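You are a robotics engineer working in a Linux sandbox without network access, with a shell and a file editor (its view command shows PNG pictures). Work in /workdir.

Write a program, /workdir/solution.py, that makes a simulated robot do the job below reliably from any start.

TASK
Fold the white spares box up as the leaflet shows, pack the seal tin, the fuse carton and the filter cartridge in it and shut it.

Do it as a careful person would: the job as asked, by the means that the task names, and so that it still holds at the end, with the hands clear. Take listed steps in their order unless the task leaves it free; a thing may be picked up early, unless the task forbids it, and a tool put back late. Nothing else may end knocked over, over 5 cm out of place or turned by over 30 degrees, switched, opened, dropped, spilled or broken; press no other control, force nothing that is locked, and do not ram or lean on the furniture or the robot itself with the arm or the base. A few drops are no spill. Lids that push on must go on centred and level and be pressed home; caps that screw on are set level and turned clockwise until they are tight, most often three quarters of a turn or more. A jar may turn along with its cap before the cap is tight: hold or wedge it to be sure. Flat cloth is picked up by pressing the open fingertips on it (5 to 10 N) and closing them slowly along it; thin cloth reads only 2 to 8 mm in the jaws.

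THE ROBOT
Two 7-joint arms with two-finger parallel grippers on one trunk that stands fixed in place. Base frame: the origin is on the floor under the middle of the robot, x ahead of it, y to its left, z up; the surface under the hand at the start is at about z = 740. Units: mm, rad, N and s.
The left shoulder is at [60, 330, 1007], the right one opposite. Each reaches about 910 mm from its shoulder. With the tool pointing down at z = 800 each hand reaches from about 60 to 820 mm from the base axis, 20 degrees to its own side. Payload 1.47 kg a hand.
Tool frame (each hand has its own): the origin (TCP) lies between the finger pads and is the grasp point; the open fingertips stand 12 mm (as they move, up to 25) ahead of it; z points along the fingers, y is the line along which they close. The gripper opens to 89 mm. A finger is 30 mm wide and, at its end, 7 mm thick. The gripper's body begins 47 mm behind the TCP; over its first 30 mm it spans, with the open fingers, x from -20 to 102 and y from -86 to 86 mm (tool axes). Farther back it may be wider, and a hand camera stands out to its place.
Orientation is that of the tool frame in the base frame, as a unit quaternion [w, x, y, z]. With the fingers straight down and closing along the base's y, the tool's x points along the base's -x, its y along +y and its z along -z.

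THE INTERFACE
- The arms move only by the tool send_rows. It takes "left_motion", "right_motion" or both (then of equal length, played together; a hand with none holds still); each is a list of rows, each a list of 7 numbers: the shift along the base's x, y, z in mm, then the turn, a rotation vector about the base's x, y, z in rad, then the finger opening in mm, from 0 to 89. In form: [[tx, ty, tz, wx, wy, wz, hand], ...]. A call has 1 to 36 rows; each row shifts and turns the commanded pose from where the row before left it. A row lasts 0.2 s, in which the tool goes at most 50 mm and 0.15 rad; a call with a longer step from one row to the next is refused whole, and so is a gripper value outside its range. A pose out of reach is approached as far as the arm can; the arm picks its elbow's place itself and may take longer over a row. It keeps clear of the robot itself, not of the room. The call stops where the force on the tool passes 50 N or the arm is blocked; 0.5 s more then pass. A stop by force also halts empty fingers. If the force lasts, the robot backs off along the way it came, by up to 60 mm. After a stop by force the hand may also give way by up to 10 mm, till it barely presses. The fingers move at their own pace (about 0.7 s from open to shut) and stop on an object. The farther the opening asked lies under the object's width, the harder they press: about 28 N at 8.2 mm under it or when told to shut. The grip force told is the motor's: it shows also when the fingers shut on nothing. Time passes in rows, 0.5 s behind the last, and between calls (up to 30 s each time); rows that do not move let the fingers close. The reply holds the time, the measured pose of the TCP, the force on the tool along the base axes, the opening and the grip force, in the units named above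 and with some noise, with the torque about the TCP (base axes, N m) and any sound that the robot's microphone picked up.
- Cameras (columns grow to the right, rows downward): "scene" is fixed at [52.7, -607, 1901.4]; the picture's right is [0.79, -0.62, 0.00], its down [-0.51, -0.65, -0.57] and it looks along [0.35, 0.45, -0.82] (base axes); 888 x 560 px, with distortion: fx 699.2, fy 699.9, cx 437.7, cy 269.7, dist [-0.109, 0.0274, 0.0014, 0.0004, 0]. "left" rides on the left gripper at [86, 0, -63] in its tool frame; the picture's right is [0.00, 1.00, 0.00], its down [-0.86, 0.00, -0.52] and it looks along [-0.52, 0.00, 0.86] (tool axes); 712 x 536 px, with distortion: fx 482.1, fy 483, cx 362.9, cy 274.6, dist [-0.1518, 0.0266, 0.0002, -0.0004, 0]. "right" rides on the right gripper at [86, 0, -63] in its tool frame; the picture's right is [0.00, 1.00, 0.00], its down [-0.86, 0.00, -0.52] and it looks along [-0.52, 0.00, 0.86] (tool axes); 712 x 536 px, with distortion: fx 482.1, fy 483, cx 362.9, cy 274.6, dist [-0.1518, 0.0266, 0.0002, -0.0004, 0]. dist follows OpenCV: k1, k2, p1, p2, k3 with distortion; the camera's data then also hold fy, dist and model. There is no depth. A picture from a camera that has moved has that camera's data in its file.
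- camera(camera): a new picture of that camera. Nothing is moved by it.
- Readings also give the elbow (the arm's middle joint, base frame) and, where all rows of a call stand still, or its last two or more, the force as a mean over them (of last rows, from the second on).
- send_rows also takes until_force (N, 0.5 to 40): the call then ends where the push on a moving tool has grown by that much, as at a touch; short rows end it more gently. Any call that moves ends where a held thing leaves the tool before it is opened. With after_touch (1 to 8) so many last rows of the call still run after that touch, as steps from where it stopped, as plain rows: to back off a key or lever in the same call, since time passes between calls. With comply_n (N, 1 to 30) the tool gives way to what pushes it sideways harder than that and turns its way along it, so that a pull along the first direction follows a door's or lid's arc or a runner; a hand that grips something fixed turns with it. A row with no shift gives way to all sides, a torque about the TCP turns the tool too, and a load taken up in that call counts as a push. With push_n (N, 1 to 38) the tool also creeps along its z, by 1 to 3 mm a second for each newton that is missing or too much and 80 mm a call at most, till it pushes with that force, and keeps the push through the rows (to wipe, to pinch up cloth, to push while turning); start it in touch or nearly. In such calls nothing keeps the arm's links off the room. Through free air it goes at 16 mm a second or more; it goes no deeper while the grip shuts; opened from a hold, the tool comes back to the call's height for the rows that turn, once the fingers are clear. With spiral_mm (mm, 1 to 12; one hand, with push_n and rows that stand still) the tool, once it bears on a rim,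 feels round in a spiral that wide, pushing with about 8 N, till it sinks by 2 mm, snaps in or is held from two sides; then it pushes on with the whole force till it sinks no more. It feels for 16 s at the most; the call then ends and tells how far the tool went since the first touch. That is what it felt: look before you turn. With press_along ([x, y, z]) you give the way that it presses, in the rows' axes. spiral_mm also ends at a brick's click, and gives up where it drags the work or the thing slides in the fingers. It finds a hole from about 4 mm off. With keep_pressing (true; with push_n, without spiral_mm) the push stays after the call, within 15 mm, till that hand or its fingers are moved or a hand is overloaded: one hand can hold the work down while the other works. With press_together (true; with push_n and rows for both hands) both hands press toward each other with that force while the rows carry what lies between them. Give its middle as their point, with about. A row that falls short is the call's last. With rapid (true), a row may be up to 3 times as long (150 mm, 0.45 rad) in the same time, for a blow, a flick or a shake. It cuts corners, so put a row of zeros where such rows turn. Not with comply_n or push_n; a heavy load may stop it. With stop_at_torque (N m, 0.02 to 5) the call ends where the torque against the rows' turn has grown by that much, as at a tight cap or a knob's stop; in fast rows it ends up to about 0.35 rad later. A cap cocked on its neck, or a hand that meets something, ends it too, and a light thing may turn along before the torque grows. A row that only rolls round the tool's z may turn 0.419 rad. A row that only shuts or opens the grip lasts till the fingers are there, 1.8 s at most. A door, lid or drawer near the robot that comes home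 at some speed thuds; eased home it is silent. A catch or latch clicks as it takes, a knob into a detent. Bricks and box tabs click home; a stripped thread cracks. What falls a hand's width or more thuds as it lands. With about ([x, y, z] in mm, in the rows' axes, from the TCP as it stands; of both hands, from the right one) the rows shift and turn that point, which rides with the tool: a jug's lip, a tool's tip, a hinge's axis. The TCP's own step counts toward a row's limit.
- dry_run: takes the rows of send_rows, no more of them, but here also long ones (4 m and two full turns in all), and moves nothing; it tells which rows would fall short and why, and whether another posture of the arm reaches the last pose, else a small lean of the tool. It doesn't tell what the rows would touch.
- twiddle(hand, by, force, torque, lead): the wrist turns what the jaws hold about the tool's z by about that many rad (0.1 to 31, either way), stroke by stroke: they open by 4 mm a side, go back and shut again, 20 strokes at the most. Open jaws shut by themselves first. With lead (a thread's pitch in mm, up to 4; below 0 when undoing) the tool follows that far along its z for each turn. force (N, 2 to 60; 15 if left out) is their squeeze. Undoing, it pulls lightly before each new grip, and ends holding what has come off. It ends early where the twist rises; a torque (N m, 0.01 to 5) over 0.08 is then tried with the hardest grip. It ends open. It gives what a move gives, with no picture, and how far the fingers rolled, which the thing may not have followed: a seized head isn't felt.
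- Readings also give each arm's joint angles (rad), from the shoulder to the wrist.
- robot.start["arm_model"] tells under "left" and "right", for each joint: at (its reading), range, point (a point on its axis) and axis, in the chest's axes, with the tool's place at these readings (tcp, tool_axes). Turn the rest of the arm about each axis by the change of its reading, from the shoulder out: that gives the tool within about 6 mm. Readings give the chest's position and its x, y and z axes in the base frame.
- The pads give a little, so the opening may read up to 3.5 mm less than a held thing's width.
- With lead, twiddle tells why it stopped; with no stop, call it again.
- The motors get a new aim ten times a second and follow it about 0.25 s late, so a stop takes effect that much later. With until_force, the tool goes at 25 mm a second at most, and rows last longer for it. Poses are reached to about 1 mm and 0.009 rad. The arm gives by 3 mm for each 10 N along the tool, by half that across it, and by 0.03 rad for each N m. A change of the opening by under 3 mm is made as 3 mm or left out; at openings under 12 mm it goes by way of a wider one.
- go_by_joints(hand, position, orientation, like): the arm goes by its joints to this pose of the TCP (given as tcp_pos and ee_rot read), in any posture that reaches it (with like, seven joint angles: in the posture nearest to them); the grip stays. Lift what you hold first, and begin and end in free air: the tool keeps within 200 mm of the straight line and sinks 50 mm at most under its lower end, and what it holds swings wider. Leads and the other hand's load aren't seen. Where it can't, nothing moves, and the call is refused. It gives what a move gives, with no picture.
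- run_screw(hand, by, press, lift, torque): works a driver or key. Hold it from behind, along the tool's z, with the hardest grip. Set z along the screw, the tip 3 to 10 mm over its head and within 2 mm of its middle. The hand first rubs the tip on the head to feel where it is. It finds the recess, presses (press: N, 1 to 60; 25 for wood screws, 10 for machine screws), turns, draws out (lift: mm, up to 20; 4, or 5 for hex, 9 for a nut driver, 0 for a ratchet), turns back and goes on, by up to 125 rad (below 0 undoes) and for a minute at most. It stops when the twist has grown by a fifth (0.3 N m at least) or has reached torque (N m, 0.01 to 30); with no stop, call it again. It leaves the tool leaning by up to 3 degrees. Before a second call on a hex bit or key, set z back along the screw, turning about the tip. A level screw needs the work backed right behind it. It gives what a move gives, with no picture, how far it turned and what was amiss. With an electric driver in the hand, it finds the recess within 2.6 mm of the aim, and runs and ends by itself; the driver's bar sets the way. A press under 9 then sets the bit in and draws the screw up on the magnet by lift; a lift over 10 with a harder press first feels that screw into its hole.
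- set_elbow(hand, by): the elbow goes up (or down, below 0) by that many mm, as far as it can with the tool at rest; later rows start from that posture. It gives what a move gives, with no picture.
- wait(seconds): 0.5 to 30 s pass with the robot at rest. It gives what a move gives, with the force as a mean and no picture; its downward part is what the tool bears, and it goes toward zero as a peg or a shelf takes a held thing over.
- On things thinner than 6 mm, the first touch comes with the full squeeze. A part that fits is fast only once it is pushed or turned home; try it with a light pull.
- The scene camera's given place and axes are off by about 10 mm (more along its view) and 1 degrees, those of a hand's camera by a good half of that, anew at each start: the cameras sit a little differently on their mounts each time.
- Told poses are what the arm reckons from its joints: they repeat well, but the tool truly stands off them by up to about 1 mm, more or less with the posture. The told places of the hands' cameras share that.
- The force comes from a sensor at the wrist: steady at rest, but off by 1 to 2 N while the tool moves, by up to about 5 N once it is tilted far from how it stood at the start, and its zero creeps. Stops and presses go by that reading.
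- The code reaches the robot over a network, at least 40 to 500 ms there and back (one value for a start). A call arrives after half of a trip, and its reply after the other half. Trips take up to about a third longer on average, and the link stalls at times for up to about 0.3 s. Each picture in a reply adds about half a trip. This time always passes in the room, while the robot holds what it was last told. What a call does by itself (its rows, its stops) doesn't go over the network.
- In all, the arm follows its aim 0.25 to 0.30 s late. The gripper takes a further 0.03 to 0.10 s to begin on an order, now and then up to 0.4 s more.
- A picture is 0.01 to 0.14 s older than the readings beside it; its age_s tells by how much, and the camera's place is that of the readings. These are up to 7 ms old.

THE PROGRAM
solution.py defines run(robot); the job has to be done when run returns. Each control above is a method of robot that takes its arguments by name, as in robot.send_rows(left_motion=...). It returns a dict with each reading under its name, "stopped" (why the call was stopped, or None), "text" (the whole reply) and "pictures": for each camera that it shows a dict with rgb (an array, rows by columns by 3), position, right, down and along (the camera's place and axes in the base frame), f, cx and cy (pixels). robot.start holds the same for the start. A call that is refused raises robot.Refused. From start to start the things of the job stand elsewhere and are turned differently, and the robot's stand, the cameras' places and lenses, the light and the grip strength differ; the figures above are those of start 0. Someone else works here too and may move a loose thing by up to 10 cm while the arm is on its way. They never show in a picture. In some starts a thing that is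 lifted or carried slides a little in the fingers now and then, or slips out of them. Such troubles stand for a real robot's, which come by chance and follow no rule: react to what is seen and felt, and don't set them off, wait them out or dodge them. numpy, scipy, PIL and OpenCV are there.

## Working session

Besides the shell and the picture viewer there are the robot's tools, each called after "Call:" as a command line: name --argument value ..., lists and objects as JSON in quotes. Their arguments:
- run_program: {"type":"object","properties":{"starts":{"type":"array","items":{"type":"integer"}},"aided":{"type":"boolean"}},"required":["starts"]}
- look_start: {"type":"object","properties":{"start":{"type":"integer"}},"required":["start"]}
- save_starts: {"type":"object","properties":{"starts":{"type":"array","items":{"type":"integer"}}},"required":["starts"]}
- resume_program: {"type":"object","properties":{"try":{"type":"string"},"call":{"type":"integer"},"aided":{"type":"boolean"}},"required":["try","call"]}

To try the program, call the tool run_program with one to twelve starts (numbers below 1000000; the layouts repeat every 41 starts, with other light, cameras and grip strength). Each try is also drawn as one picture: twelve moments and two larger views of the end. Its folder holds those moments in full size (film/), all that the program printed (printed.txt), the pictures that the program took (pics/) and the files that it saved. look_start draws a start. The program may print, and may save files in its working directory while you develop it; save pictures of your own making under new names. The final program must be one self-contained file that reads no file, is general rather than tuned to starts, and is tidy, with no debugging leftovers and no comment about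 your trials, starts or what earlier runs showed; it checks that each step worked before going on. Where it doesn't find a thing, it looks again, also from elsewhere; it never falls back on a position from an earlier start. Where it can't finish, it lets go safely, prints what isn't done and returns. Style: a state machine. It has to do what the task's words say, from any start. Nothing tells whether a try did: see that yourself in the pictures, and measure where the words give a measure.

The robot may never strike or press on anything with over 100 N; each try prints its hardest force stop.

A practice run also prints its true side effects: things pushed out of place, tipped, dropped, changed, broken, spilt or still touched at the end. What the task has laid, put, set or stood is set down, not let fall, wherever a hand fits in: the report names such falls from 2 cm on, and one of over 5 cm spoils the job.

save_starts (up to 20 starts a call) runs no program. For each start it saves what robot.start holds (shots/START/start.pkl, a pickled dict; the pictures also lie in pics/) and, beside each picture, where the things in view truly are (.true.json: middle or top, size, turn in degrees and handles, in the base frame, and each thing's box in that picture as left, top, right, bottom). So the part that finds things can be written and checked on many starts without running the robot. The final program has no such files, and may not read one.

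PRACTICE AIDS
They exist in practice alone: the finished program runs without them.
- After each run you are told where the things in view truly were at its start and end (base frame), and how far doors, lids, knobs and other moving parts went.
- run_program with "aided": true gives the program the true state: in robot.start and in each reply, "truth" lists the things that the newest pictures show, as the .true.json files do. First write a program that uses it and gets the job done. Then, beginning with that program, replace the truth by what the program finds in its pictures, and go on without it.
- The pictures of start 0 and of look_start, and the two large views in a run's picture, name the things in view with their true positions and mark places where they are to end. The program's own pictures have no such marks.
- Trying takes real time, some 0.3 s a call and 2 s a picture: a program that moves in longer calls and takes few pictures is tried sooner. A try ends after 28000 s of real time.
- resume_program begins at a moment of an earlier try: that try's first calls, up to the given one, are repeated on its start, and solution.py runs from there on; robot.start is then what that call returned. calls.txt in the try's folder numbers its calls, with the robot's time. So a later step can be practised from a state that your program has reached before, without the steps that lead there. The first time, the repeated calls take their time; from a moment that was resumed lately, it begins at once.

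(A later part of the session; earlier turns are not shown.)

```bash
cd /workdir; cat src/f_job.py
```

```text
# ---------------------------------------------------------------- the job

OTHER = {'left': 'right', 'right': 'left'}
PARKED = {hand: looking_down(430, 420 * OUTWARD[hand], 460, 0, 10) for hand in HANDS}
OVERVIEW = {'left': looking_down(540, 250, 500), 'right': looking_down(540, -170, 500)}
SURVEY = {'left': [looking_down(500, 280, 420, 80, 22), looking_down(520, 90, 420, -80)],
          'right': [looking_down(470, -120, 400, -80, 26), looking_down(500, 70, 420, 80)]}
SEARCH = [('right', -40, 80), ('right', -440, -80), ('right', -260, 80), ('left', 420, 80), ('left', 140, -80)]
HAND_HIGH = np.vstack([patch(-50, 50, -86, 86, pitch=50), patch(50, 115, -20, 20, pitch=40)])
WALLS = np.vstack([patch(-57, -57, -78, 78, pitch=4), patch(62, 62, -78, 78, pitch=4),
                   patch(-57, 62, -78, -78, pitch=4), patch(-57, 62, 78, 78, pitch=4)])
Carried = namedtuple('Carried', 'hand name point heading hang')     # where from, and how far it hangs below the tips


class Job:
    """A state machine: each state is a method that names the next state."""

    # For each state: how often it may be entered, and where to go on after trouble in it.
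    STATES = {
        'survey': (3, 'survey'),
        'inspect_tray': (40, 'inspect_tray'),
        'plan': (40, 'inspect_tray'),
        'make_room': (8, 'inspect_tray'),
        'drag': (14, 'inspect_tray'),
        'raise_sides': (4, 'inspect_tray'),
        'fold_ears': (3, 'inspect_tray'),
        'raise_front': (4, 'inspect_tray'),
        'roll_front': (4, 'inspect_tray'),
        'pack': (18, 'inspect_tray'),
        'lay_flat': (5, 'inspect_tray'),
        'inspect_lid': (12, 'inspect_lid'),
        'turn_tray': (4, 'inspect_lid'),
        'crease': (4, 'inspect_lid'),
        'raise_lid': (3, 'inspect_lid'),
        'close_lid': (3, 'inspect_shut'),
        'catch_lid': (2, 'inspect_shut'),
        'tuck_lid': (5, 'inspect_shut'),
        'inspect_shut': (8, 'inspect_shut'),
    }

    def __init__(self, robot):
        self.robot, self.arms = robot, Arms(robot)
        self.lenses = {hand: Lens() for hand in HANDS}
        self.box = self.room = self.way = self.needed = self.blocking = self.carried = self.flush = None
        self.flat, self.fold, self.todo = True, 'raise_sides', [-1, 1]
        self.folded = {}                # for flaps that have been lifted: whether their folding went through
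        self.spares, self.askew, self.visits = {}, {}, Counter()
        self.fallen = {}                # for spares that have slipped: the tries left at taking them out of the tray
        self.undone = ['folding the box', 'packing the spares', 'shutting the lid']

    def run(self, state='survey'):
        troubles = Counter()
        while state != 'done':
            self.visits[state] += 1
            limit, after_trouble = self.STATES[state]
            if self.visits[state] > limit or troubles[state] > 4:
                print('Giving up at %s.' % state)
                break
            try:
                state = getattr(self, state)()
            except (Trouble, self.robot.Refused) as trouble:
                print('Trouble in %s: %s' % (state, trouble))
                troubles[state] += 1
                self.back_off()
                state = after_trouble
        self.back_off()
        print('Not done: %s.' % ', '.join(self.undone) if self.undone else 'The box is folded, packed and shut.')

    def finished(self, step):
        self.undone = [other for other in self.undone if other != step]

    def back_off(self):
        """Sets down what is carried, lets go of all else and takes the hands clear; one that holds down goes last."""
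        arms = self.arms

        def let_go(hand):
            if hand in arms.strain:
                arms.release(hand)
            elif arms.width(hand) > arms.aim[hand].g + 2:
                arms.shift(hand, 0 * Z, min(89, arms.width(hand) + 20), rest=2)
            arms.shift(hand, Z * beyond(TABLE + 75, tip_of(arms.aim[hand])[2]), step=15)

        steps = [self.put_back, *(partial(let_go, hand) for hand in sorted(HANDS, key=arms.strain.__contains__)),
                 lambda: arms.travel(PARKED, over=200), *(partial(arms.settle, h, PARKED[h]) for h in HANDS)]
        for step in steps:
            for hand in HANDS:
                arms.sync(hand)
            with suppress(Trouble, self.robot.Refused):
                step()

    # ---- looking

    def view(self, hand):
        return View(self.robot.camera(camera=hand)['pictures'][hand], self.lenses[hand])

    def look(self, goals, over=130):
        """Takes both hands to these poses, with the arms well set, and gives their views."""
        self.arms.travel(goals, over)
        for hand in HANDS:
            self.arms.settle(hand, goals[hand])
        return [self.view(hand) for hand in HANDS]

    def watching(self, hand, aside, eye=35, target=35):
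        """A look at the box from this hand's side, or from as near to there as the arm reaches with ease."""
        wish = np.maximum(self.box.at(eye, 0, 450) + Y * aside * OUTWARD[hand], (380, -np.inf, 0))
        easy = vec(400, 200 * OUTWARD[hand], wish[2])
        poses = [looking(point, self.box.at(target, 0)) for point in np.linspace(wish, easy, 21)]
        return min(poses, key=lambda pose: beyond(stretch(hand, pose), 590))

    def locate(self, sure, maybe, aside, eye, target):
        """Finds the box by a part that is sure to show; gives both hands' views and which other parts show too."""
        for goals, half in (({h: self.watching(h, aside, eye, target) for h in HANDS}, 140), (OVERVIEW, 280)):
            views = self.look(goals)
            box = fit_box(views, [sure], self.box, (14, 7, 3))
            if showing(views, sure, box) < 0.7:
                box = match_box(views, [sure], self.box.o, half, self.box.deg + np.arange(-48, 49, 3))
                box = fit_box(views, [sure], box, (14, 7, 3))
            if showing(views, sure, box) < 0.7:
                continue
            parts = [part for part in maybe if showing(views, part, box) > 0.6]
            expected, self.box = self.box, fit_box(views, [sure, *parts], box, (4, 3))
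            if goals is OVERVIEW or np.linalg.norm(self.box.o - expected.o) > 40:
                raise Trouble('the box is not where it was left')
            return views, parts
        raise Trouble('the box is not to be seen')

    def confirm(self, parts, hands=HANDS):
        if any(shifted(self.view(hand), parts, self.box) for hand in hands):
            raise Trouble('the box has moved')

    def spot(self, name, views, middle=vec(520, 0, 0), half=560, floor=0):
        """Notes where a spare shows best in these views; tells whether it does. A fallen one may lie any way up."""
        spare, fallen = SPARES[name], name in self.fallen
        limit = 1.3 if spare.round else 2.2
        looks = [spare, UPTURNED[name]] if fallen and name in UPTURNED else [spare]
        found = [(misfit, place) for view, look in product(views, looks)
                 for misfit, place in view.spares(look, middle, half, floor)
                 if misfit < limit + 3.5 * fallen and self.room.on_table(place)]
        if found:
            misfit, self.spares[name] = min(found, key=lambda item: item[0])
            self.askew[name] = misfit > limit
        return bool(found)

    def search(self, names):
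        """Looks from one place after another until all these spares are found."""
        for hand, y, heading in SEARCH:
            if not names:
                return
            self.arms.travel({hand: looking_down(self.room.edge + 190, y, 410, heading, 27),
                              OTHER[hand]: PARKED[OTHER[hand]]}, over=250)
            views = [self.view(hand)]
            names = [name for name in SPARES if not self.spot(name, views) and name in names]
        if names:
            raise Trouble('not to be seen: ' + ', '.join(names))

    def revisit(self, name, hand, floor=0):
        """Checks a spare's place, and searches if it is gone. Under glare only a little of its colour shows."""
        place, views = self.spares[name], []
        for camera in (hand, OTHER[hand]):
            views.append(self.view(camera))
            if self.spot(name, views[-1:], place.o, 130, floor):
                return True
        if coloured(views, SPARES[name], place.world(SPARES[name].body) + Z * 20) > 0.08:
            return True
        self.search([name])
        return False

    # ---- handling the spares

    def points_of(self, names):
        return np.vstack([self.spares[name].world(SPARES[name].body) for name in names])

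    def grip_for(self, name):
        """The best hand and heading to take a spare with, and the room that the fingers have then."""
        spare, place = SPARES[name], self.spares[name]
        others = self.points_of([other for other in SPARES if other != name])
        if 'folding the box' not in self.undone:
            others = np.vstack([others, self.box.world(WALLS)])
        choices = []
        for hand in HANDS:
            for heading in range(-90, 91, 10) if spare.round else wrap(place.deg + vec(90, -90)):
                room = finger_room(name, place, heading, others)
                cost = beyond(10, room) ** 2 + (heading / 45) ** 2 + beyond(abs(heading), 130)
                cost += 10 * self.room.crowding(place.o[None], Place(*place.o[:2], heading).world(HAND_HIGH))
                reach = stretch(hand, over_spare(place.o, heading, spare.width, 75))
                cost += beyond(reach, 620) ** 2 + 50 * ((place.o[1] - self.box.o[1] - 80) * OUTWARD[hand] < 0)
                choices.append((cost, hand, heading, room))
        return min(choices)[1:]

    def first_to_take(self, name):
        """This spare, or else the neighbour that leaves the fingers no room at it."""
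        if self.grip_for(name)[2] > 2:
            return name
        others = [other for other in SPARES if other != name and not self.packed(other)]
        return min(others, key=lambda other: gap(self.points_of([name]), self.points_of([other])), default=name)

    def take(self, name):
        """Looks at a spare from close by and grips it. Tells whether it was still there."""
        arms, width, place = self.arms, SPARES[name].width, self.spares[name]
        hand, heading, _ = self.grip_for(name)
        arms.travel({hand: over_spare(place.o, heading, width, 75, width + 24),
                     OTHER[hand]: self.watching(OTHER[hand], 280)}, over=100)
        if not self.revisit(name, hand) or np.linalg.norm(self.spares[name].o - place.o) > 12:
            return False
        heading += 0 if SPARES[name].round else wrap(2 * (self.spares[name].deg - place.deg)) / 2
        point = self.spares[name].o
        top, highest, slack = (57, 30, 9) if name in self.fallen else (27, 12, 4.5)
        arms.go(hand, *(over_spare(point, heading, width, z, width + 12) for z in (70, top)), step=20)
        hang = top - arms.lower(hand, top - 7, top - 10, force=3, step=4)
        if hang > highest:
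            raise Trouble('the fingers came down on something')
        arms.shift(hand, 0 * Z, width - 9, rest=3)
        if not -4.5 < arms.width(hand) - width < slack:
            raise Trouble('the %s is not between the fingers' % name)
        self.carried = Carried(hand, name, point, heading, max(7, hang))
        return True

    def carry(self, *stations):
        """Takes the spare through these (point, heading, height of its underside)."""
        hand, name, _, _, hang = self.carried
        width = SPARES[name].width
        why, _ = self.arms.send({hand: [over_spare(point, heading, width, z + hang) for point, heading, z in stations]},
                                step=24, swing=0.12)
        if why:
            self.arms.shift(hand, 0 * Z, rest=1)
        if self.arms.width(hand) < width - 6:
            self.carried, self.fallen[name] = None, 4
            self.spares[name] = Place(*self.arms.pose(hand).p[:2], self.spares[name].deg)
            raise Trouble('the %s slipped out of the fingers' % name)
        if why:
            raise Trouble('the arm was stopped ' + why)

    def set_down(self, point, heading):
        """Lowers the spare until it stands, and lets go."""
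        arms, (hand, name, _, _, hang) = self.arms, self.carried
        width = SPARES[name].width
        self.carry((point, heading, 40))
        if arms.lower(hand, 38 + hang, 33, force=2.5, step=2.5) < 23:
            raise Trouble('the %s came down on something' % name)
        arms.shift(hand, 0 * Z, width + 7, rest=2)
        self.carried, self.spares[name] = None, Place(*point[:2], heading + 90)
        self.fallen.pop(name, None)
        arms.go(hand, *(over_spare(point, heading, width, z, g) for z, g in ((60, width + 7), (90, 89))), step=20)

    def put_back(self):
        if self.carried:
            hand, _, point, heading, _ = self.carried
            self.carry((vec(*self.arms.aim[hand].p[:2], TABLE), heading, 64), (point, heading, 64))
            self.set_down(point, heading)

    def packed(self, name):
        a, l, _ = self.box.local(self.points_of([name])).T
        return a.min() > -52 and a.max() < 60 and abs(l).max() < 72

    def spot_in_tray(self, name):
        """The spare's own place in the tray, or the nearest one that is still free, and the hand's heading there."""
        spare = SPARES[name]
        others = [other for other in SPARES if other != name]
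        others = np.vstack([WALLS, self.box.local(self.points_of(others))])
        spots = np.vstack([[*spare.spot, 0], patch(-30, 38, -48, 48, pitch=4)])
        fingers = patch(-15, 15, -spare.width / 2 - 14, spare.width / 2 + 14, pitch=5)
        choices = []
        for deg in (0, -30, 30, -60, 60, 90):
            room = gap(spots[:, None] + np.vstack([spare.body @ turn(Z, 90).T, fingers]) @ turn(Z, deg).T, others)
            cost = np.linalg.norm(spots - spots[0], axis=1) + 30 * beyond(4, room) + abs(deg) / 3
            choices.append((cost.min(), deg, np.argmin(cost)))
        _, deg, best = min(choices)
        return self.box.world(spots[best]), wrap(2 * (self.box.deg + deg)) / 2

    # ---- folding

    def above(self, flap):
        return flap.above(89 if flap.name in self.folded else 45)

    def fold_flap(self, hand, flap):
        """Folds a flap over, and gives the force without load. One that has been up before is straddled, not lifted."""
        g, free = self.above(flap).g, self.arms.force(hand)
        if flap.name not in self.folded:
            lift_flap(self.arms, hand, flap)
        self.folded[flap.name] = False
        fold_over(self.arms, hand, flap, g)
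        self.folded[flap.name] = True
        return free

    def to_fold(self, flap, views, under, least=0.8):
        """Whether a flap's folding was broken off, or it still hides the table at these points."""
        return not self.folded.get(flap.name, True) or bare(views, self.box.world(under)) < least

    # ---- the states

    def survey(self):
        """Finds the blank, the spares and the free table, and learns how the cameras sit."""
        arms = self.arms
        arms.follow({hand: [Pose(vec(400, 260 * OUTWARD[hand], 1130), arms.aim[hand].R, 89)] for hand in HANDS})
        for hand in HANDS:
            arms.settle(hand, OVERVIEW[hand])
        views = [self.view(hand) for hand in HANDS]
        for hand in HANDS:
            for pose in SURVEY[hand]:
                arms.travel({hand: pose, OTHER[hand]: PARKED[OTHER[hand]]}, over=300)
                views.append(self.view(hand))
        box = match_box(views, FLAT, vec(540, 60, TABLE), 300, range(-180, 180, 4))
        self.box = fit_box(views, FLAT, box, (14, 7, 5, 4, 3), list(self.lenses.values()))
        if np.mean([showing(views, part, self.box) for part in FLAT]) < 0.6:
            raise Trouble('the blank is not to be seen')
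        self.room = Room(views, self.box)
        self.search([name for name in SPARES if not self.spot(name, views)])
        self.room.measure(self.spares)
        return 'plan'

    def inspect_tray(self):
        """Looks how far the tray has come, which checks the last step and tells the next one."""
        views, parts = self.locate('lid', ('front', 'sides', 'rim'), 125, -70, 35)
        box, across = self.box, {-1: views[:1], 1: views[1:]}
        for name, place in list(self.spares.items()):
            self.spot(name, views, place.o, 150)
        if self.to_fold(inner_wall(box), views, patch(-138, -130, -60, 60), 0.3):
            sides = [side for side in (-1, 1)
                     if self.to_fold(side_wall(box, side), views, patch(-40, 40, side * 104, side * 122))]
            ears = [(side, end) for side in (1, -1) for end in (-1, 1)
                    if bare(across[side], box.world(patch(end * 96, end * 106, side * 85, side * 85, 30, 2))) < 0.6]
            self.fold, self.todo = 'raise_sides' if sides else 'fold_ears' if ears else 'raise_front', sides or ears
            self.flat = len(sides) == 2
            return 'plan'
        rolled = 'rim' in parts and bare(views, box.world(patch(-110, -90, -60, 60))) > 0.8
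        if not rolled or 'click' not in self.arms.heard:
            self.fold, self.flat = 'roll_front', False
            return 'plan'
        self.finished('folding the box')
        return 'pack'

    def plan(self):
        """Decides whether the next fold can be made where the box lies, and what is in the way."""
        slack = (12 if self.flat else 70) + beyond(self.visits['drag'], 4) ** 2
        goal = self.room.place_to_fold(self.box, self.spares, slack)
        self.way = [] if goal is self.box else self.room.way(self.box, goal, BLANK, self.spares)
        self.needed = np.vstack([goal.world(FOLD_LOW), *(place.world(BLANK) for place in self.way)])
        hits = in_way(self.needed[:, :2], self.spares, 8 if self.flat else 0)
        self.blocking = [name for name, hit in zip(self.spares, hits) if hit]
        return 'make_room' if self.blocking else 'drag' if self.way else self.fold

    def make_room(self):
        name = self.first_to_take(self.blocking[0])
        if self.take(name):
            hand, _, point, heading, _ = self.carried
            aside = self.room.spot_aside(hand, name, self.spares, self.needed)
            self.carry((point, heading, 40), (aside, heading, 40))
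            self.set_down(aside, heading)
        return 'inspect_tray'

    def drag(self):
        """Slides the box along its way, as far as the wrists can turn with it."""
        way = list(takewhile(lambda place: abs(place.deg - self.way[0].deg) < 62, self.way))
        way = way[:1] + way[:0:-3][::-1]
        middle = Place(*np.mean([numbers(way[0]), numbers(way[-1])], axis=0))
        touch = partial(on_blank, middle) if self.flat else on_base
        self.arms.travel({'right': self.watching('right', 280), **touch(way[0], 25)}, over=130)
        self.confirm(FLAT if self.flat else ('lid',))
        slide(self.arms, way, touch)
        self.box = Place(*way[-1].o[:2], wrap(way[-1].deg))
        return 'inspect_tray'

    def raise_sides(self):
        for side in self.todo:
            hand, holder, flap = HAND_AT[side], HAND_AT[-side], side_wall(self.box, side)
            self.arms.travel({hand: self.above(flap), holder: over_base(self.box, side)})
            self.confirm(('front', 'lid'))
            hold(self.arms, holder, 26)
            self.fold_flap(hand, flap)
            let_rise(self.arms, hand, flap)
        return 'inspect_tray'

    def fold_ears(self):
        arms, box = self.arms, self.box
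        for side, ears in groupby(self.todo, key=lambda ear: ear[0]):
            hand, holder, ends = HAND_AT[side], HAND_AT[-side], [end for _, end in ears]
            arms.travel({hand: over_ear(box, side, ends[0]), holder: over_base(box, side)})
            self.confirm(('front', 'lid'))
            hold(arms, holder, 26)
            for end in ends:
                arms.travel({hand: over_ear(box, side, end)}, over=75)
                fold_ear(arms, box, side, end)
            straighten(arms, box, side)
        return 'inspect_tray'

    def raise_front(self):
        arms, box = self.arms, self.box
        arms.reach_round({'right': self.above(inner_wall(box)), 'left': behind_front(box)})
        self.confirm(('lid',))
        hold(arms, 'left', 28)
        free = self.fold_flap('right', inner_wall(box))
        raise_front_wall(arms, box, free)
        return 'inspect_tray'

    def roll_front(self):
        arms, box = self.arms, self.box
        arms.reach_round({'right': before_front(box), 'left': on_back_ears(box, 80, 89)})
        self.confirm(('lid',), ['left'])
        hold_sides(arms, box)
        roll_inner_wall(arms, box)
        press_tabs(arms, box)
        return 'inspect_tray'

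    def pack(self):
        """Puts the next spare in its place. One that fell into the tray stays there only if it cannot be taken."""
        loose = [name for name, tries in self.fallen.items() if tries > 0 and self.grip_for(name)[2] > 2]
        loose += [name for name in SPARES if not self.packed(name)]
        if not loose:
            self.finished('packing the spares')
            return 'turn_tray'
        name = self.todo = self.first_to_take(loose[0])
        if name in self.fallen:
            self.fallen[name] -= 1
            if self.askew.get(name):
                return 'lay_flat'
        if self.take(name):
            hand, _, point, heading, _ = self.carried
            (spot, turned), way = self.spot_in_tray(name), self.box.o - point
            before = point + unit(way) * beyond(np.linalg.norm(way), 150)
            self.carry((point, heading, 40), (before, heading, 40), (before, heading, 64), (spot, turned, 64))
            self.confirm(('lid',), [OTHER[hand]])
            self.set_down(spot, turned)
            self.revisit(name, hand, CARD)
        return 'pack'

    def lay_flat(self):
        """Takes a spare that has fallen askew to a free place, and lets go of it aslant, so that it settles flat."""
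        arms, name = self.arms, self.todo
        if self.take(name):
            hand, _, point, heading, _ = self.carried
            aside = self.room.spot_aside(hand, name, self.spares, self.box.world(FOLD_LOW))
            self.carry((point, heading, 64), (aside, heading, 64), (aside, heading, 40))
            held = arms.aim[hand]
            arms.go(hand, tip_at(tip_of(held), held.R @ turn(Y, 36), held.g))
            arms.lower(hand, 65, 20, force=2.5, step=2.5)
            self.carried, self.spares[name], self.askew[name] = None, Place(*aside[:2], heading + 90), False
            arms.shift(hand, 0 * Z, SPARES[name].width + 20, rest=3)
            arms.shift(hand, Z * 70, step=15)
        return 'inspect_tray'

    def inspect_lid(self):
        """Looks how far the lid has come, which checks the last step and tells the next one."""
        views, parts = self.locate('rim', ('lid',), 150, 85, 85)
        box = self.box
        if 'lid' in self.folded:
            return 'close_lid'
        if 'lid' in parts and self.room.place_to_shut(box, 25 * self.visits['turn_tray']) is not box:
            return 'turn_tray'
        self.todo = [side for side in (1, -1)
                     if self.to_fold(wing(box, side), views, patch(175, 205, side * 100, side * 112))]
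        self.todo += [0] * int(self.to_fold(tuck(box), views, patch(272, 275, -45, 45), 0.5))
        return 'crease' if self.todo else 'raise_lid'

    def turn_tray(self):
        """Takes the tray by its front wall and swings it round, so that both hands reach its lid."""
        arms = self.arms
        way = self.room.way(self.box, self.room.place_to_shut(self.box), TRAY, {}, gripped=True)
        arms.travel({'right': on_front_wall(self.box, 70, 32), 'left': self.watching('left', 280)}, over=100)
        self.confirm(('lid',), ['left'])
        pinch(arms, 'right', on_front_wall(self.box, 31, 32), 10)
        arms.go('right', *(on_front_wall(place, 31, 0) for place in way[:0:-3][::-1]), step=12, swing=0.07)
        unpinch(arms, 'right', Z * 40)
        self.box = way[-1]
        return 'inspect_lid'

    def crease(self):
        """Folds the wings (sides 1 and -1) and the tuck (0) while the lid still lies flat."""
        arms, box = self.arms, self.box
        flaps = [wing(box, side) if side else tuck(box) for side in self.todo]
        arms.travel({'left': self.above(flaps[0]), 'right': over_lid(box)})
        hold(arms, 'right', 34)
        for side, flap in zip(self.todo, flaps):
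            if flap is not flaps[0]:
                arms.travel({'left': self.above(flap)})
            free = self.fold_flap('left', flap)
            if side:
                set_wing(arms, free)
                let_rise(arms, 'left', flap)
            else:
                arms.go('left', flap.pad(30, 45, 15, 45), flap.pad(32, 70, 15, 45), step=14)
        return 'inspect_lid'

    def raise_lid(self):
        arms, box = self.arms, self.box
        arms.travel({'right': on_far_side(box, 70, 32), 'left': on_wing(box, 0, 30, 55)}, over=100)
        pinch(arms, 'right', on_far_side(box, 31, 32), CARD)
        swing_lid(arms, box)
        self.folded['lid'] = True
        unpinch(arms, 'right', Z * 40)
        return 'inspect_lid'

    def close_lid(self):
        bring_lid_over(self.arms, self.box)
        return 'tuck_lid'

    def catch_lid(self):
        """Gets back to a lid that has stayed part of the way down."""
        astride = astride_lid(self.box, 147)
        goals = {'left': moved(astride, -astride.R[:, 2] * 50), 'right': thumb(self.box, -112, 78, 25)}
        self.arms.travel(goals, over=190)
        self.arms.go('left', astride, step=8)
        return 'tuck_lid'

    def tuck_lid(self):
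        tuck_in(self.arms, self.box)
        self.flush = press_lid(self.arms, self.box)
        return 'inspect_shut'

    def inspect_shut(self):
        """A shut lid hides the spares from above, and does not hide the table before the box from behind."""
        views, _ = self.locate('rim', (), 130, -60, 0)
        box = self.box
        inside = box.world(patch(-55, 60, -70, 70, 23, 4))
        if any(coloured(views, SPARES[name], inside) > 0.025 for name in ('fuse carton', 'filter cartridge')):
            return 'close_lid'
        self.arms.travel({'left': looking(box.at(230, 0, 280), box.at(-30, 0, RIM))}, over=200)
        if not self.flush or bare([self.view('left')], box.world(patch(-77, -75, -60, 60, 54, 5))) < 0.5:
            return 'catch_lid'
        self.finished('shutting the lid')
        return 'done'


def run(robot):
    Job(robot).run()
```

```bash
cd /workdir; cat src/b_see.py src/c_room.py; cat tmp/x.py tmp/e.py dev/res.py dev/mk.sh
```

```text
# ---------------------------------------------------------------- the box and the spares

CARD, RIM = 3.0, 51.5                   # thickness of the card, height of the walls

# One half of the box's outline, part by part: its height, and its corners as (a, l).
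HALF_OUTLINE = {
    'front': (CARD, [(-171.5, 0), (-171.5, 26), (-174.5, 28), (-174.5, 60), (-171.5, 62), (-171.5, 75), (-124.5, 78)]),
    'sides': (CARD, [(-121.6, 84), (-121.6, 119), (-103, 129), (-65, 129), (-63, 131), (63, 131), (65, 129),
                     (101.5, 129), (120.4, 119), (120.4, 84)]),
    'lid': (CARD, [(124, 84), (132, 94.5), (143, 103.7), (155, 111.2), (169, 118.5), (214.5, 118.5), (230.7, 77),
                   (235, 75), (240, 71), (279.6, 59.7), (279.6, 0)]),
    'rim': (RIM, [(-68.5, 0), (-68.5, 76), (-63, 79.5), (55, 79.5)]),
}
FLAT = ('front', 'sides', 'lid')


def outline(parts, pitch=5):
    """Points along the outline of these parts, and the outward normals there."""
    points, normals = [], []
    for height, corners in map(HALF_OUTLINE.get, parts):
        corners = [vec(a, l, height) for a, l in corners]
        for p, q in zip(corners, corners[1:]):
            length, way = np.linalg.norm(q - p), unit(q - p)
            for s in np.arange(4, length - 3.9, pitch):
                for mirror in (vec(1, 1, 1), vec(1, -1, 1)):
                    points.append((p + way * s) * mirror)
                    normals.append(np.cross(Z, way) * mirror)
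    return np.array(points), np.array(normals)


def patch(a0, a1, l0, l1, z=0, pitch=15):
    """Points that cover a level rectangle, its border included."""
    a, l = (np.linspace(u, v, int(np.ceil(abs(v - u) / pitch)) + 1) for u, v in ((a0, a1), (l0, l1)))
    return np.array([(u, v, z) for u in a for v in l])


def circle(radius, z=0, count=36):
    return np.array([(radius * cos(t), radius * sin(t), z) for t in np.arange(count) * 360 / count])


def disc(radius):
    return np.vstack([circle(radius), circle(radius * 0.7, count=24), circle(radius * 0.4, count=12)])


# width: across the grip; body: points of its footprint; face: the corners of its coloured part;
# colour: a test of (log red/green, log blue/green); spot: its place in the box.
Spare = namedtuple('Spare', 'width round body face colour spot')
SPARES = {
    'seal tin': Spare(50, True, disc(25), circle(22.5, 20), lambda r, b: (b - r > 0.3) & (b > 0), (-14, 33)),
    'fuse carton': Spare(56, False, patch(-28, 28, -18, 18, pitch=5),
                         np.vstack([patch(-28, 28, -18, 18, z, 60) for z in (0, 20)]),
                         lambda r, b: (b < -0.45) & (abs(r - 0.1) < 0.17), (34, 0)),
    'filter cartridge': Spare(44, True, disc(22), circle(22, 20), lambda r, b: (r < -0.25) & (b < -0.05), (-14, -36)),
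}
UPTURNED = {'seal tin': SPARES['seal tin']._replace(face=np.vstack([circle(25), circle(25, 20)]),
                                                    colour=lambda r, b: (abs(r) < 0.06) & (b > -0.07))}


# ---------------------------------------------------------------- seeing

WOOD = vec(0.085, 0, -0.185)            # tint of the table top
CAMERA, CAMERA_TILT = vec(86, 0, -63), 31


def tint(rgb):
    """Log of each colour against the green, which light and shade leave alone."""
    level = np.log(rgb + 20)
    return level - level[..., 1:2]


def warmth(rgb):
    """About 0 on the white card and 1 on the wood."""
    t = tint(rgb)
    return (t[..., 0] - t[..., 2]) / (WOOD[0] - WOOD[2])


def wooden(rgb):
    return (abs(warmth(rgb) - 1.1) < 0.55) & (abs(tint(rgb)[..., 0] - WOOD[0]) < 0.08) & (rgb[..., 1] > 55)


def looking(eye, target, heading=0):
    """The pose that has the hand's camera at `eye`, looking at `target`."""
    R = axes(target - eye, turn(Z, heading) @ X) @ turn(Y, CAMERA_TILT)
    return Pose(eye - R @ CAMERA, R, 89)


def looking_down(x, y, height, heading=0, tilt=0):
    """The same, for a camera over (x, y) that looks down and by `tilt` back under its hand."""
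    eye = vec(x, y, TABLE + height)
    return looking(eye, eye + leaning(turn(Z, heading) @ X, tilt), heading)


def grid(middle, half, pitch):
    """A square of level points; rows run along x and columns along y."""
    steps = np.arange(-half, half + 1e-6, pitch)
    return middle + X * steps[:, None, None] + Y * steps[None, :, None]


class Lens:
    """What has been learnt about a hand's camera: how it sits on its mount, and its colour cast."""

    def __init__(self):
        self.fix, self.gain = np.zeros(6), None


class View:
    """A picture of a hand's camera. The first one of a lens has to show mostly table."""

    def __init__(self, picture, lens):
        self.lens = lens
        self.focal, self.centre = vec(picture['f'], picture['fy']), vec(picture['cx'], picture['cy'])
        self.dist = vec(*picture['dist'])
        self.told = vec(*picture['position']), axes(picture['along'], vec(*picture['right']))
        rgb = np.asarray(picture['rgb'], np.float32)
        if lens.gain is None:
            upper = cv2.blur(rgb, (5, 5))[:len(rgb) * 2 // 3].reshape(-1, 3)
            warm = warmth(upper)
            low, high = np.percentile(warm, [60, 85])
            lens.gain = np.exp(WOOD - np.median(tint(upper[(warm >= low) & (warm <= high)]), axis=0))
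        self.rgb = np.maximum((rgb + 20) * lens.gain - 20, 0).astype(np.float32)

    def camera(self, fix=None):
        fix = self.lens.fix if fix is None else fix
        p, R = self.told
        return p + R @ fix[:3], R @ Rotation.from_rotvec(fix[3:]).as_matrix()

    def sights(self, points):
        """The ways to these points, in the camera's axes."""
        p, R = self.camera()
        local = (points - p) @ R
        return local / np.maximum(local[..., 2:], 1e-3)

    def colours(self, points):
        """The colours in which these points show; not a number where the picture ends."""
        x, y, _ = np.moveaxis(np.clip(self.sights(points), -2, 2), -1, 0)
        k1, k2, p1, p2, k3 = self.dist
        r2 = x * x + y * y
        radial = 1 + r2 * (k1 + r2 * (k2 + r2 * k3))
        u = self.focal[0] * (x * radial + 2 * p1 * x * y + p2 * (r2 + 2 * x * x)) + self.centre[0]
        v = self.focal[1] * (y * radial + 2 * p2 * x * y + p1 * (r2 + 2 * y * y)) + self.centre[1]
        u[r2 > 1.7] = -9
        u, v = (w.reshape(len(w), -1).astype(np.float32) for w in (u, v))
        return cv2.remap(self.rgb, u, v, cv2.INTER_LINEAR, borderValue=(np.nan,) * 3).reshape(points.shape)

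    def against_table(self, box, points, normals):
        """Which points of an outline have the table behind them, rather than the wall that they are the top of."""
        return (np.sum((box.local(self.camera()[0]) - points) * normals, axis=1) <= 0) | (points[:, 2] <= CARD)

    def edges(self, box, points, normals, reach):
        """Which points of an outline have an edge from card to wood within `reach`, and the sights to it."""
        steps = np.arange(-reach - 3, reach + 3.1, 0.5)
        across = normals[:, None, None] * steps[:, None, None]
        along = np.cross(Z, normals)[:, None, None] * np.arange(-2, 3)[:, None]
        rgb = self.colours(box.world(points[:, None, None] + across + along)).mean(axis=2)
        warm, blue = warmth(rgb), rgb[..., 2]
        drop = np.nan_to_num(-gaussian_filter1d(blue, 1.5, axis=1, order=1, truncate=2.7)[:, 6:-6])
        card = (warm[:, :-12] < 0.4) & (blue[:, :-12] > 0.4 * np.median(self.rgb[::8, ::8, 2]))
        best = np.argmax(drop * (card & (warm[:, 12:] > 0.55)), axis=1)
        found = np.flatnonzero((best > 0) & (best < drop.shape[1] - 1) & self.against_table(box, points, normals))
        before, peak, after = (drop[found, best[found] + i] for i in (-1, 0, 1))
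        between = np.clip((before - after) / (2 * (before - 2 * peak + after) - 1e-9), -1, 1)
        offset = steps[6:][best[found]] + 0.5 * between
        return found, self.sights(box.world(points[found] + normals[found] * offset[:, None]))

    def spares(self, spare, middle, half, floor=0):
        """All patches near `middle` that have this spare's colour and shape, as (misfit, place)."""
        pitch = 1 if half < 200 else 2
        level = grid(vec(*middle[:2], TABLE + floor + 20), half, pitch)
        red, _, blue = np.moveaxis(tint(self.colours(level)), -1, 0)
        mask = spare.colour(red, blue).astype(np.uint8)
        for operation, size in ((cv2.MORPH_CLOSE, 3), (cv2.MORPH_OPEN, 3)):
            mask = cv2.morphologyEx(mask, operation, np.ones((size, size), np.uint8))
        eye, ways = self.camera()[0], circle(1)
        for contour in cv2.findContours(mask, cv2.RETR_EXTERNAL, cv2.CHAIN_APPROX_SIMPLE)[0]:
            if not 700 < cv2.contourArea(cv2.convexHull(contour)) * pitch ** 2 < 4500:
                continue
            rim = level[contour[:, 0, 1], contour[:, 0, 0]]
            extent, centre = (rim @ ways.T).max(axis=0) + pitch / 2, rim.mean(axis=0)
            for deg in [0] if spare.round else range(0, 180, 2):
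                rays = Place(*centre[:2], deg).world(spare.face) + Z * floor - eye
                gap = extent - ((eye + rays * (centre[2] - eye[2]) / rays[:, 2:]) @ ways.T).max(axis=0)
                shift = 2 * gap @ ways / len(ways)
                yield np.sqrt(np.mean((gap - ways @ shift) ** 2)), Place(*(centre + shift)[:2], deg)


def bare(views, points):
    """The share of these points behind which some view shows the table."""
    return np.mean(np.any([wooden(view.colours(points)) for view in views], axis=0))


def coloured(views, spare, points):
    """The largest share of these points that a view shows in this spare's colour."""
    return max(np.mean(spare.colour(*tint(view.colours(points))[:, ::2].T)) for view in views)


def shifted(view, parts, box):
    """Whether the table shows, from above and clear of the side walls, where these parts are thought to lie."""
    points, normals = outline(parts)
    inside = points - normals * 7
    rays = box.local(view.camera()[0]) - inside
    a, l, _ = abs(inside + rays * RIM / rays[:, 2:]).T
    clear = (rays[:, 2] > np.linalg.norm(rays, axis=1) * cos(55)) & ((a > 135) | (l < 65))
    return np.sum(wooden(view.colours(box.world(inside))) & clear) > 7


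def match_box(views, parts, middle, half, turns):
    """The place where card inside the outline and wood outside it fit best, to some 5 mm."""
    pitch, margin = 4, 300
    points, normals = outline(parts)
    level = grid(middle + Z * points[0, 2], half + margin, pitch)
    wood = sum(np.nan_to_num(warmth(view.colours(level)).clip(0, 1) - 0.5) for view in views).astype(np.float32)
    best = -np.inf, None
    for deg in turns:
        stamp = np.zeros((2 * margin // pitch + 1,) * 2, np.float32)
        for depth in (-12, -8, -4, 4, 8, 12):
            cells = np.rint(((points + normals * depth) @ turn(Z, deg).T + margin) / pitch).astype(int)
            np.add.at(stamp, (cells[:, 0], cells[:, 1]), np.sign(depth))
        _, score, _, (col, row) = cv2.minMaxLoc(cv2.matchTemplate(wood, stamp, cv2.TM_CCORR))
        if score > best[0]:
            best = score, Place(middle[0] - half + row * pitch, middle[1] - half + col * pitch, wrap(deg))
    return best[1]


def fit_box(views, parts, box, reaches=(10, 5, 3), lenses=()):
    """Fits the place, and the mounts of `lenses`, to the edges of these parts."""
    points, normals = outline(parts)

    def misfits(x):
        fixes = {lens: x[3 + 6 * i:9 + 6 * i] for i, lens in enumerate(lenses)}
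        gaps = []
        for view, (found, sights) in zip(views, edges):
            p, R = view.camera(fixes.get(view.lens))
            rays = sights @ R.T
            hits = p + rays * (TABLE + points[found, 2:] - p[2]) / rays[:, 2:]
            gaps.append(np.sum((Place(*x[:3]).local(hits) - points[found]) * normals[found], axis=1))
        return np.concatenate(gaps)

    x = np.concatenate([[*box.o[:2], box.deg], *(lens.fix for lens in lenses)])
    prior = np.concatenate([x[:3], np.zeros(len(x) - 3)])
    spread = np.concatenate([[30, 30, 10], *([3, 3, 5, 0.007, 0.007, 0.007] for _ in lenses)])
    for reach in reaches:
        edges = [view.edges(Place(*x[:3]), points, normals, reach) for view in views]
        x = least_squares(lambda x: np.concatenate([misfits(x), (x - prior) / spread]), x, x_scale=spread,
                          loss='soft_l1', f_scale=0.7).x
        for i, lens in enumerate(lenses):
            lens.fix = x[3 + 6 * i:9 + 6 * i]
    return Place(x[0], x[1], wrap(x[2]))


def showing(views, part, box):
    """The share of a part's outline that has an edge in some view, of what could have one."""
    points, normals = outline([part])
    could = np.any([view.against_table(box, points, normals) for view in views], axis=0).sum()
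    return len({i for view in views for i in view.edges(box, points, normals, 5)[0]}) / max(could, len(points) / 2)


# ---------------------------------------------------------------- room on the table

# What the box and the fingers take up at the table's level, and what the hands take up above it.
BLANK = outline(FLAT, 14)[0]
TRAY = np.vstack([outline(['lid'], 14)[0], outline(['rim'], 14)[0]])
LID_ROOM = [patch(120, 225, -120, 120), patch(225, 280, -72, 72)]
FOLD_LOW = np.vstack([patch(-195, -120, -80, 80), patch(-135, 135, -142, 142), patch(-25, 25, -160, 160), *LID_ROOM])
FOLD_HIGH = patch(-200, 220, -240, 240, pitch=25)
SHUT_LOW = np.vstack([patch(-90, 120, -90, 90), patch(165, 215, -148, 148), patch(280, 305, -25, 25), *LID_ROOM])
SHUT_HIGH = np.vstack([patch(-250, 300, -190, 190, pitch=25), patch(300, 400, -110, 110, pitch=25)])
PIVOT = vec(52, 0, 0)                   # the middle of the blank


def spread(points, places):
    """Where the points of a thing lie for each (x, y, deg) of an array of places."""
    x, y, deg = np.moveaxis(np.asarray(places, float)[..., None], -2, 0)
    a, l = points[:, 0], points[:, 1]
    return np.stack([x + a * cos(deg) - l * sin(deg), y + a * sin(deg) + l * cos(deg)], axis=-1)


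def numbers(place):
    return vec(*place.o[:2], place.deg)


def gap(points, others):
    """The least distance, seen from above, between two sets of points."""
    return cKDTree(others[:, :2]).query(points[..., :2])[0].min(axis=-1)


def in_way(points, spares, margin=8):
    """For each spare, whether it lies among the points."""
    return np.array([np.linalg.norm(points - place.o[:2], axis=-1).min(axis=-1)
                     < np.linalg.norm(SPARES[name].body, axis=1).max() + margin for name, place in spares.items()])


class Room:
    """A map of the table top, which tells how far it is to the things that have to be left alone."""

    PITCH = 4

    def __init__(self, views, box):
        self.level = grid(vec(560, 0, TABLE), 720, self.PITCH)
        self.open = np.any([wooden(view.colours(self.level)) for view in views], axis=0)
        self.edge = self.level[np.argmax(self.open.sum(axis=1) * self.PITCH > 250), 0, 0]
        half = [vec(a, l, 0) for part in FLAT for a, l in HALF_OUTLINE[part][1]]
        corners = self.cells(box.world(np.vstack([half, half[::-1] * vec(1, -1, 1)])))
        blank = cv2.fillPoly(np.zeros(self.open.shape, np.uint8), [corners[:, ::-1].astype(np.int32)], 1)
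        self.open |= cv2.dilate(blank, np.ones((3, 3), np.uint8)) > 0
        self.to_any = self.to_tall = None

    def cells(self, points):
        return np.rint((points[..., :2] - self.level[0, 0, :2]) / self.PITCH).astype(int).clip(0, len(self.level) - 1)

    def read(self, chart, points):
        cells = self.cells(points)
        return chart[cells[..., 0], cells[..., 1]]

    def on_table(self, place):
        return np.mean(self.read(self.open, place.world(circle(45)))) > 0.4

    def measure(self, spares):
        """Sorts what else stands on the table: small things are taken to be low, all others to be tall."""
        ahead = self.level[..., 0]
        free = self.open | ((ahead > 185) & (ahead < self.edge + 12))
        for place in spares.values():
            free |= np.linalg.norm(self.level - place.o, axis=-1) < 42
        _, labels, stats, _ = cv2.connectedComponentsWithStats((~free).astype(np.uint8))
        area = stats[labels, cv2.CC_STAT_AREA] * self.PITCH ** 2 * ~free
        self.to_any, self.to_tall = (
            self.PITCH * (distance_transform_edt(area <= least) - distance_transform_edt(area > least))
            for least in (500, 3500))

    def crowding(self, low, high=None, margin=14):
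        """A cost that grows as low points come near anything, and high points near tall things."""
        cost = beyond(margin, self.read(self.to_any, low).min(axis=-1)) ** 2
        return cost if high is None else cost + beyond(0, self.read(self.to_tall, high).min(axis=-1)) ** 2 / 25

    def _choose(self, box, ideal, inset, low, high, poses, spares, slack, shunned=(0, 0)):
        """The best place near `ideal` for a piece of work; the present one, if it is not much worse."""
        places = np.array([numbers(box), *((x, y, ideal[2]) for x in self.edge + np.arange(90, 260, 10)
                                           for y in range(-200, 300, 10))])
        taken, depth = spread(low, places), places[:, 0] - self.edge
        cost = self.crowding(taken, spread(high, places)) + 6 * in_way(taken, spares).sum(axis=0)
        cost += np.sum((wrap(places - ideal)[:, 2:] / 3) ** 2, axis=1)
        cost += np.sum(((places - ideal)[:, :2] / (25, 60)) ** 2, axis=1)
        cost += beyond(inset, depth) ** 2 / 4 + 30 * ((depth > shunned[0]) & (depth < shunned[1]))
        for hand, pose in poses(Place(0, 0, ideal[2])):
            reach = stretch(hand, moved(pose, places * (1, 1, 0)))
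            cost += beyond(reach, 600) ** 2 / 40 + beyond(190, reach) ** 2 / 4
        return box if cost[0] < cost.min() + slack else Place(*places[np.argmin(cost)])

    def place_to_fold(self, box, spares, slack):
        """The blank's front edge is kept from lying just at the table's edge, where a finger would hook on that."""
        ideal = vec(max(self.edge + 200, 440), np.clip(box.o[1], 40, 120), 0)
        return self._choose(box, ideal, 145, FOLD_LOW, FOLD_HIGH, fold_poses, spares, slack, (156, 186))

    def place_to_shut(self, box, slack=0):
        """Nearer than 455 mm, the left arm comes too close to the trunk."""
        inset = max(150, 455 - self.edge)
        return self._choose(box, vec(465, 20, 90), inset, SHUT_LOW, SHUT_HIGH, shut_poses, {}, slack)

    def way(self, start, goal, shape, spares, gripped=False):
        """Places that lead a shape to the goal, by way of a spot where it turns.

        Only a gripped one may turn as it goes: a card that pivots on one fingertip slips under the other one.
        """
        first, last = (vec(*place.world(PIVOT)[:2], place.deg) for place in (start, goal))
        last[2] = first[2] + wrap(last[2] - first[2])
        ends = [last] if abs(last[2] - first[2]) < 120 else [last, last - Z * 360 * np.sign(last[2] - first[2])]
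        spots = [first, last, *patch(self.edge + 100, self.edge + 280, last[1] - 180, last[1] + 120, pitch=20)]
        corners = [[first, (x, y, first[2]), (x, y, end[2]), end] for end in ends for x, y, _ in spots]
        corners = np.array(corners + [np.linspace(first, last, 4)] * gripped)
        legs = [np.linspace(corners[:, i], corners[:, i + 1], count + 1, axis=1)[:, 1:]
                for i, count in enumerate((10, 30, 10))]
        ways = np.concatenate([corners[:, :1], *legs], axis=1)
        length = np.linalg.norm(np.diff(ways, axis=1) * (1, 1, 2), axis=-1).sum(axis=1)
        ways[..., :2] = spread(-PIVOT[None], ways)[..., 0, :]
        taken = spread(shape, ways)
        cost = self.crowding(taken) + self.crowding(taken, margin=35) / 10 + beyond(self.edge + 85, ways[..., 0]) ** 2
        cost = cost.mean(axis=1) * 5 + length / 25
        cost += 6 * in_way(taken.reshape(len(ways), -1, 2), spares).sum(axis=0)
        return [Place(*place) for place in ways[np.argmin(cost)]]

    def spot_aside(self, hand, name, spares, needed):
        """The nearest place for a spare where it is out of the way and easy to take again."""
        spots = patch(self.edge + 50, self.edge + 380, -600, 600, pitch=10)[:, None, :2]
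        others = np.array([place.o for other, place in spares.items() if other != name])
        cost = self.crowding(spots, margin=90)
        cost += beyond(60, gap(spots, needed)) ** 2 + beyond(95, gap(spots, others)) ** 2
        cost += beyond(np.linalg.norm(spots[:, 0] - SHOULDER[hand][:2], axis=1), 620) ** 2
        cost += np.linalg.norm(spots[:, 0] - spares[name].o[:2], axis=1) / 10
        return vec(*spots[np.argmin(cost), 0], TABLE)
def P(tag,*names):
    names=names or ('front wall','wall top','inner wall')
    a=JOB.arms; b=JOB.box
    s=' '.join('%s=%.1f'%(''.join(w[0] for w in n.split()).upper(),TRUTH['white spares box '+n]['now']) for n in names if 'white spares box '+n in TRUTH)
    t=TRUTH['white spares box']
    for h in HANDS: s+=' |%s %s f=%s w%.1f'%(h[0],','.join('%.1f'%v for v in b.local(tip_of(a.pose(h)))),','.join('%.0f'%v for v in a.force(h)@b.R),a.width(h))
    print('#%d'%_calls[0],tag,s,'box %.1f,%.1f,%.1f'%(*b.local(vec(*t['centre']))[:2],wrap(t['yaw']+90-b.deg)),'tilt',t['tilt'],a.read.get('heard','')); a.read.pop('heard',0)
def foot():
    F,W,I=(TRUTH['white spares box '+p]['now'] for p in('front wall','wall top','inner wall'))
    return 'foot %.2f %.2f'%(-66.5-51.5*cos(F)+7*sin(F+W-90)+52*sin(270-F-W-I),1.5+51.5*sin(F)+7*cos(F+W-90)-52*cos(270-F-W-I))
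def only(f):
    def go(self,state=None):
        try: f(self,self.arms,self.box)
        except Trouble as e: _print('TROUBLE',e)
    Job.run=go
def trace(arms,*names,extra=lambda:''):
    note=arms.note
    def n2(r):
        r=note(r); P(traceback.extract_stack()[-4].name[:9]+extra(),*names); return r
    arms.note=n2
LID=('back wall','lid','lid flap','left lid wing','right lid wing')
@only
def e(self,arms,box):
    arms.travel({'right': thumb(box, -58, 78, 25), 'left': stick(box, 268, 70, 45)}, over=190)
    hold(arms, 'right', 24)
    trace(arms,'back wall','lid')
    rise = [(20, 24, 102), (25, 35, 100), (30, 45, 102), (38, 60, 104), (46, 75, 105), (53, 88, 106)]
    arms.go('left',stick(box, 244, 36, 45), stick(box, 222, 32, 45), *(behind_lid(box, *p, 45) for p in rise), step=15)
    arms.go('left',*[stick(box, a, z, 48) for a, z in [(120, 115), (126, 60), (124, 16)]], step=15)
    arms.go('left',*[stick(box, 68 + 40 * cos(t), 40 * sin(t), 48) for t in (24, 35, 50, 65, 80, 91)], step=7)
    for p in [(86,88,10,45),(80,84,45,45),(76,84,90,45),(90,100,88,45),(90,110,84,45),(90,120,80,42),(90,132,75,38),(90,147,69,35)]:
        arms.go('left',behind_lid(box,*p),step=8)
    arms.go('left', *(astride_lid(box, 147, g) for g in (0, 25, 50, 70)), step=4)
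    tuck_in(arms,box)
    print(press_lid(arms,box))
# dev/res.py RUN CALL STATE [python lines run on job] : builds a solution.py that resumes RUN after CALL in STATE
import sys,base64,zlib,os,subprocess
exec(open('/workdir/dev/rv.py').read())
run,n,st=sys.argv[1],int(sys.argv[2]),sys.argv[3]
S=state(run,n); f='/workdir/runs/%s/room.pkl'%run
if os.path.exists(f): R=pickle.load(open(f,'rb'))
else:
    s0=state(run,13); r=Room(views(run,*[c[0] for c in cams(run) if c[0]<=13]),Place(*s0['box'])); R=(np.packbits(r.open),r.edge,s0['spares'])
def plain(x):
    if isinstance(x,dict): return {k:plain(v) for k,v in x.items()}
    if isinstance(x,(list,tuple)): return [plain(v) for v in x]
    if isinstance(x,np.ndarray): return x.tolist()
    if isinstance(x,np.generic): return x.item()
    return x
blob=base64.b64encode(zlib.compress(bytes(R[0]))).decode()
open('/workdir/tmp/resume.py','w').write('''
import base64,zlib
def run(robot):
    global JOB
    job=JOB=Job(spy(robot)); S=%r; R=%r
    for h,(fix,gain) in S['lens'].items(): job.lenses[h].fix,job.lenses[h].gain=vec(*fix),vec(*gain)
    job.box=Place(*S['box']); job.spares={n:Place(*p) for n,p in S['spares'].items()}; job.undone=S['undone']
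    job.folded=S.get('folded',{}); job.arms.floor=S.get('floor',{'left':1.5,'right':1.5}); job.visits['turn_tray']=int(abs(job.box.deg-90)<20 and 'packing the spares' not in job.undone)
    job.arms.heard=S.get('heard','click' if 'folding the box' not in job.undone else '')
    r=job.room=Room.__new__(Room); r.level=grid(vec(560,0,TABLE),720,4); r.edge=R[0]
    r.open=np.unpackbits(np.frombuffer(zlib.decompress(base64.b64decode(%r)),np.uint8))[:361*361].reshape(361,361)>0
    r.measure({n:Place(*p) for n,p in R[1].items()})
    with open('room.pkl','wb') as fh: pickle.dump((np.packbits(r.open),r.edge,R[1]),fh)
    %s
    job.run(%r)
'''%(plain(S),plain(R[1:]),blob,'; '.join(sys.argv[4:]) or 'pass',st))
subprocess.run(['/workdir/dev/mk.sh','tmp/resume.py',*os.environ.get('X','').split()])
#!/bin/bash
# dev/mk.sh [clean | extra files]
cd /workdir
if [ "$1" = clean ]; then cat src/[a-f]_*.py > solution.py; else cat src/[a-f]_*.py src/dbg.py "$@" > solution.py; fi
python -m py_compile solution.py
```

```bash
cd /workdir; tail -30 solution.py | cut -c1-200; ls runs | tail -30; grep -n "^#3[12][0-9] \|close_lid\|inspect_lid" runs/102_start829/dbg.txt | head -30; sed -n 320,330p runs/102_start829/calls.txt | cut -c1-200
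```

```text
    for h in HANDS: s+=' |%s %s f=%s w%.1f'%(h[0],','.join('%.1f'%v for v in b.local(tip_of(a.pose(h)))),','.join('%.0f'%v for v in a.force(h)@b.R),a.width(h))
    print('#%d'%_calls[0],tag,s,'box %.1f,%.1f,%.1f'%(*b.local(vec(*t['centre']))[:2],wrap(t['yaw']+90-b.deg)),'tilt',t['tilt'],a.read.get('heard','')); a.read.pop('heard',0)
def foot():
    F,W,I=(TRUTH['white spares box '+p]['now'] for p in('front wall','wall top','inner wall'))
    return 'foot %.2f %.2f'%(-66.5-51.5*cos(F)+7*sin(F+W-90)+52*sin(270-F-W-I),1.5+51.5*sin(F)+7*cos(F+W-90)-52*cos(270-F-W-I))
def only(f):
    def go(self,state=None):
        try: f(self,self.arms,self.box)
        except Trouble as e: _print('TROUBLE',e)
    Job.run=go
def trace(arms,*names,extra=lambda:''):
    note=arms.note
    def n2(r):
        r=note(r); P(traceback.extract_stack()[-4].name[:9]+extra(),*names); return r
    arms.note=n2
LID=('back wall','lid','lid flap','left lid wing','right lid wing')
@only
def e(self,arms,box):
    arms.travel({'right': thumb(box, -58, 78, 25), 'left': stick(box, 268, 70, 45)}, over=190)
    hold(arms, 'right', 24)
    trace(arms,'back wall','lid')
    rise = [(20, 24, 102), (25, 35, 100), (30, 45, 102), (38, 60, 104), (46, 75, 105), (53, 88, 106)]
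    arms.go('left',stick(box, 244, 36, 45), stick(box, 222, 32, 45), *(behind_lid(box, *p, 45) for p in rise), step=15)
    arms.go('left',*[stick(box, a, z, 48) for a, z in [(120, 115), (126, 60), (124, 16)]], step=15)
    arms.go('left',*[stick(box, 68 + 40 * cos(t), 40 * sin(t), 48) for t in (24, 35, 50, 65, 80, 91)], step=7)
    for p in [(86,88,10,45),(80,84,45,45),(76,84,90,45),(90,100,88,45),(90,110,84,45),(90,120,80,42),(90,132,75,38),(90,147,69,35)]:
        arms.go('left',behind_lid(box,*p),step=8)
    arms.go('left', *(astride_lid(box, 147, g) for g in (0, 25, 50, 70)), step=4)
    tuck_in(arms,box)
    print(press_lid(arms,box))
095_start339
096_start339
097_start702
098_start339
099_start339
100_start505
101_start339
101_start702
101_start820
101_start821
101_start822
101_start823
101_start824
101_start826
101_start827
101_start828
101_start830
101_start832
102_start829
102_start834
102_start835
102_start836
102_start837
102_start838
102_start839
102_start840
102_start841
102_start842
102_start843
102_start844
31:inspect_lid #265 t481 err -0,2,0.0 
33:inspect_lid #310 t568 err -0,3,0.4 @505,-60,90
35:inspect_lid #325 t597 err -1,2,0.7 
36:   STOP #333 stopped in row 17 (left hand): the force on the tool passed its limit at 50 N (the reading ['close_lid', 'bring_lid_over', 'push']
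37:close_lid #333 t621  BW=91 FW=90 IW=90 LBE=97 LS=89 RBE=97 RS=89 WT=89 @514,-59,89 TILT35
38:Trouble in close_lid: the arm was stopped stopped in row 17 (left hand): the force on the tool passed its limit at 50 N (the readings are from after the stop); the commanded pose is now the measured one
40:close_lid #353 t662  BW=90 FW=90 LBE=90 lid=56 RBE=90 @516,-83,89
320 590.4 s send_rows
321 594.9 s send_rows
322 596.1 s go_by_joints
323 597.0 s go_by_joints
324 597.1 s camera
325 597.3 s camera
326 601.4 s send_rows
327 602.4 s send_rows
328 603.9 s send_rows
329 605.6 s send_rows
330 610.9 s send_rows
```

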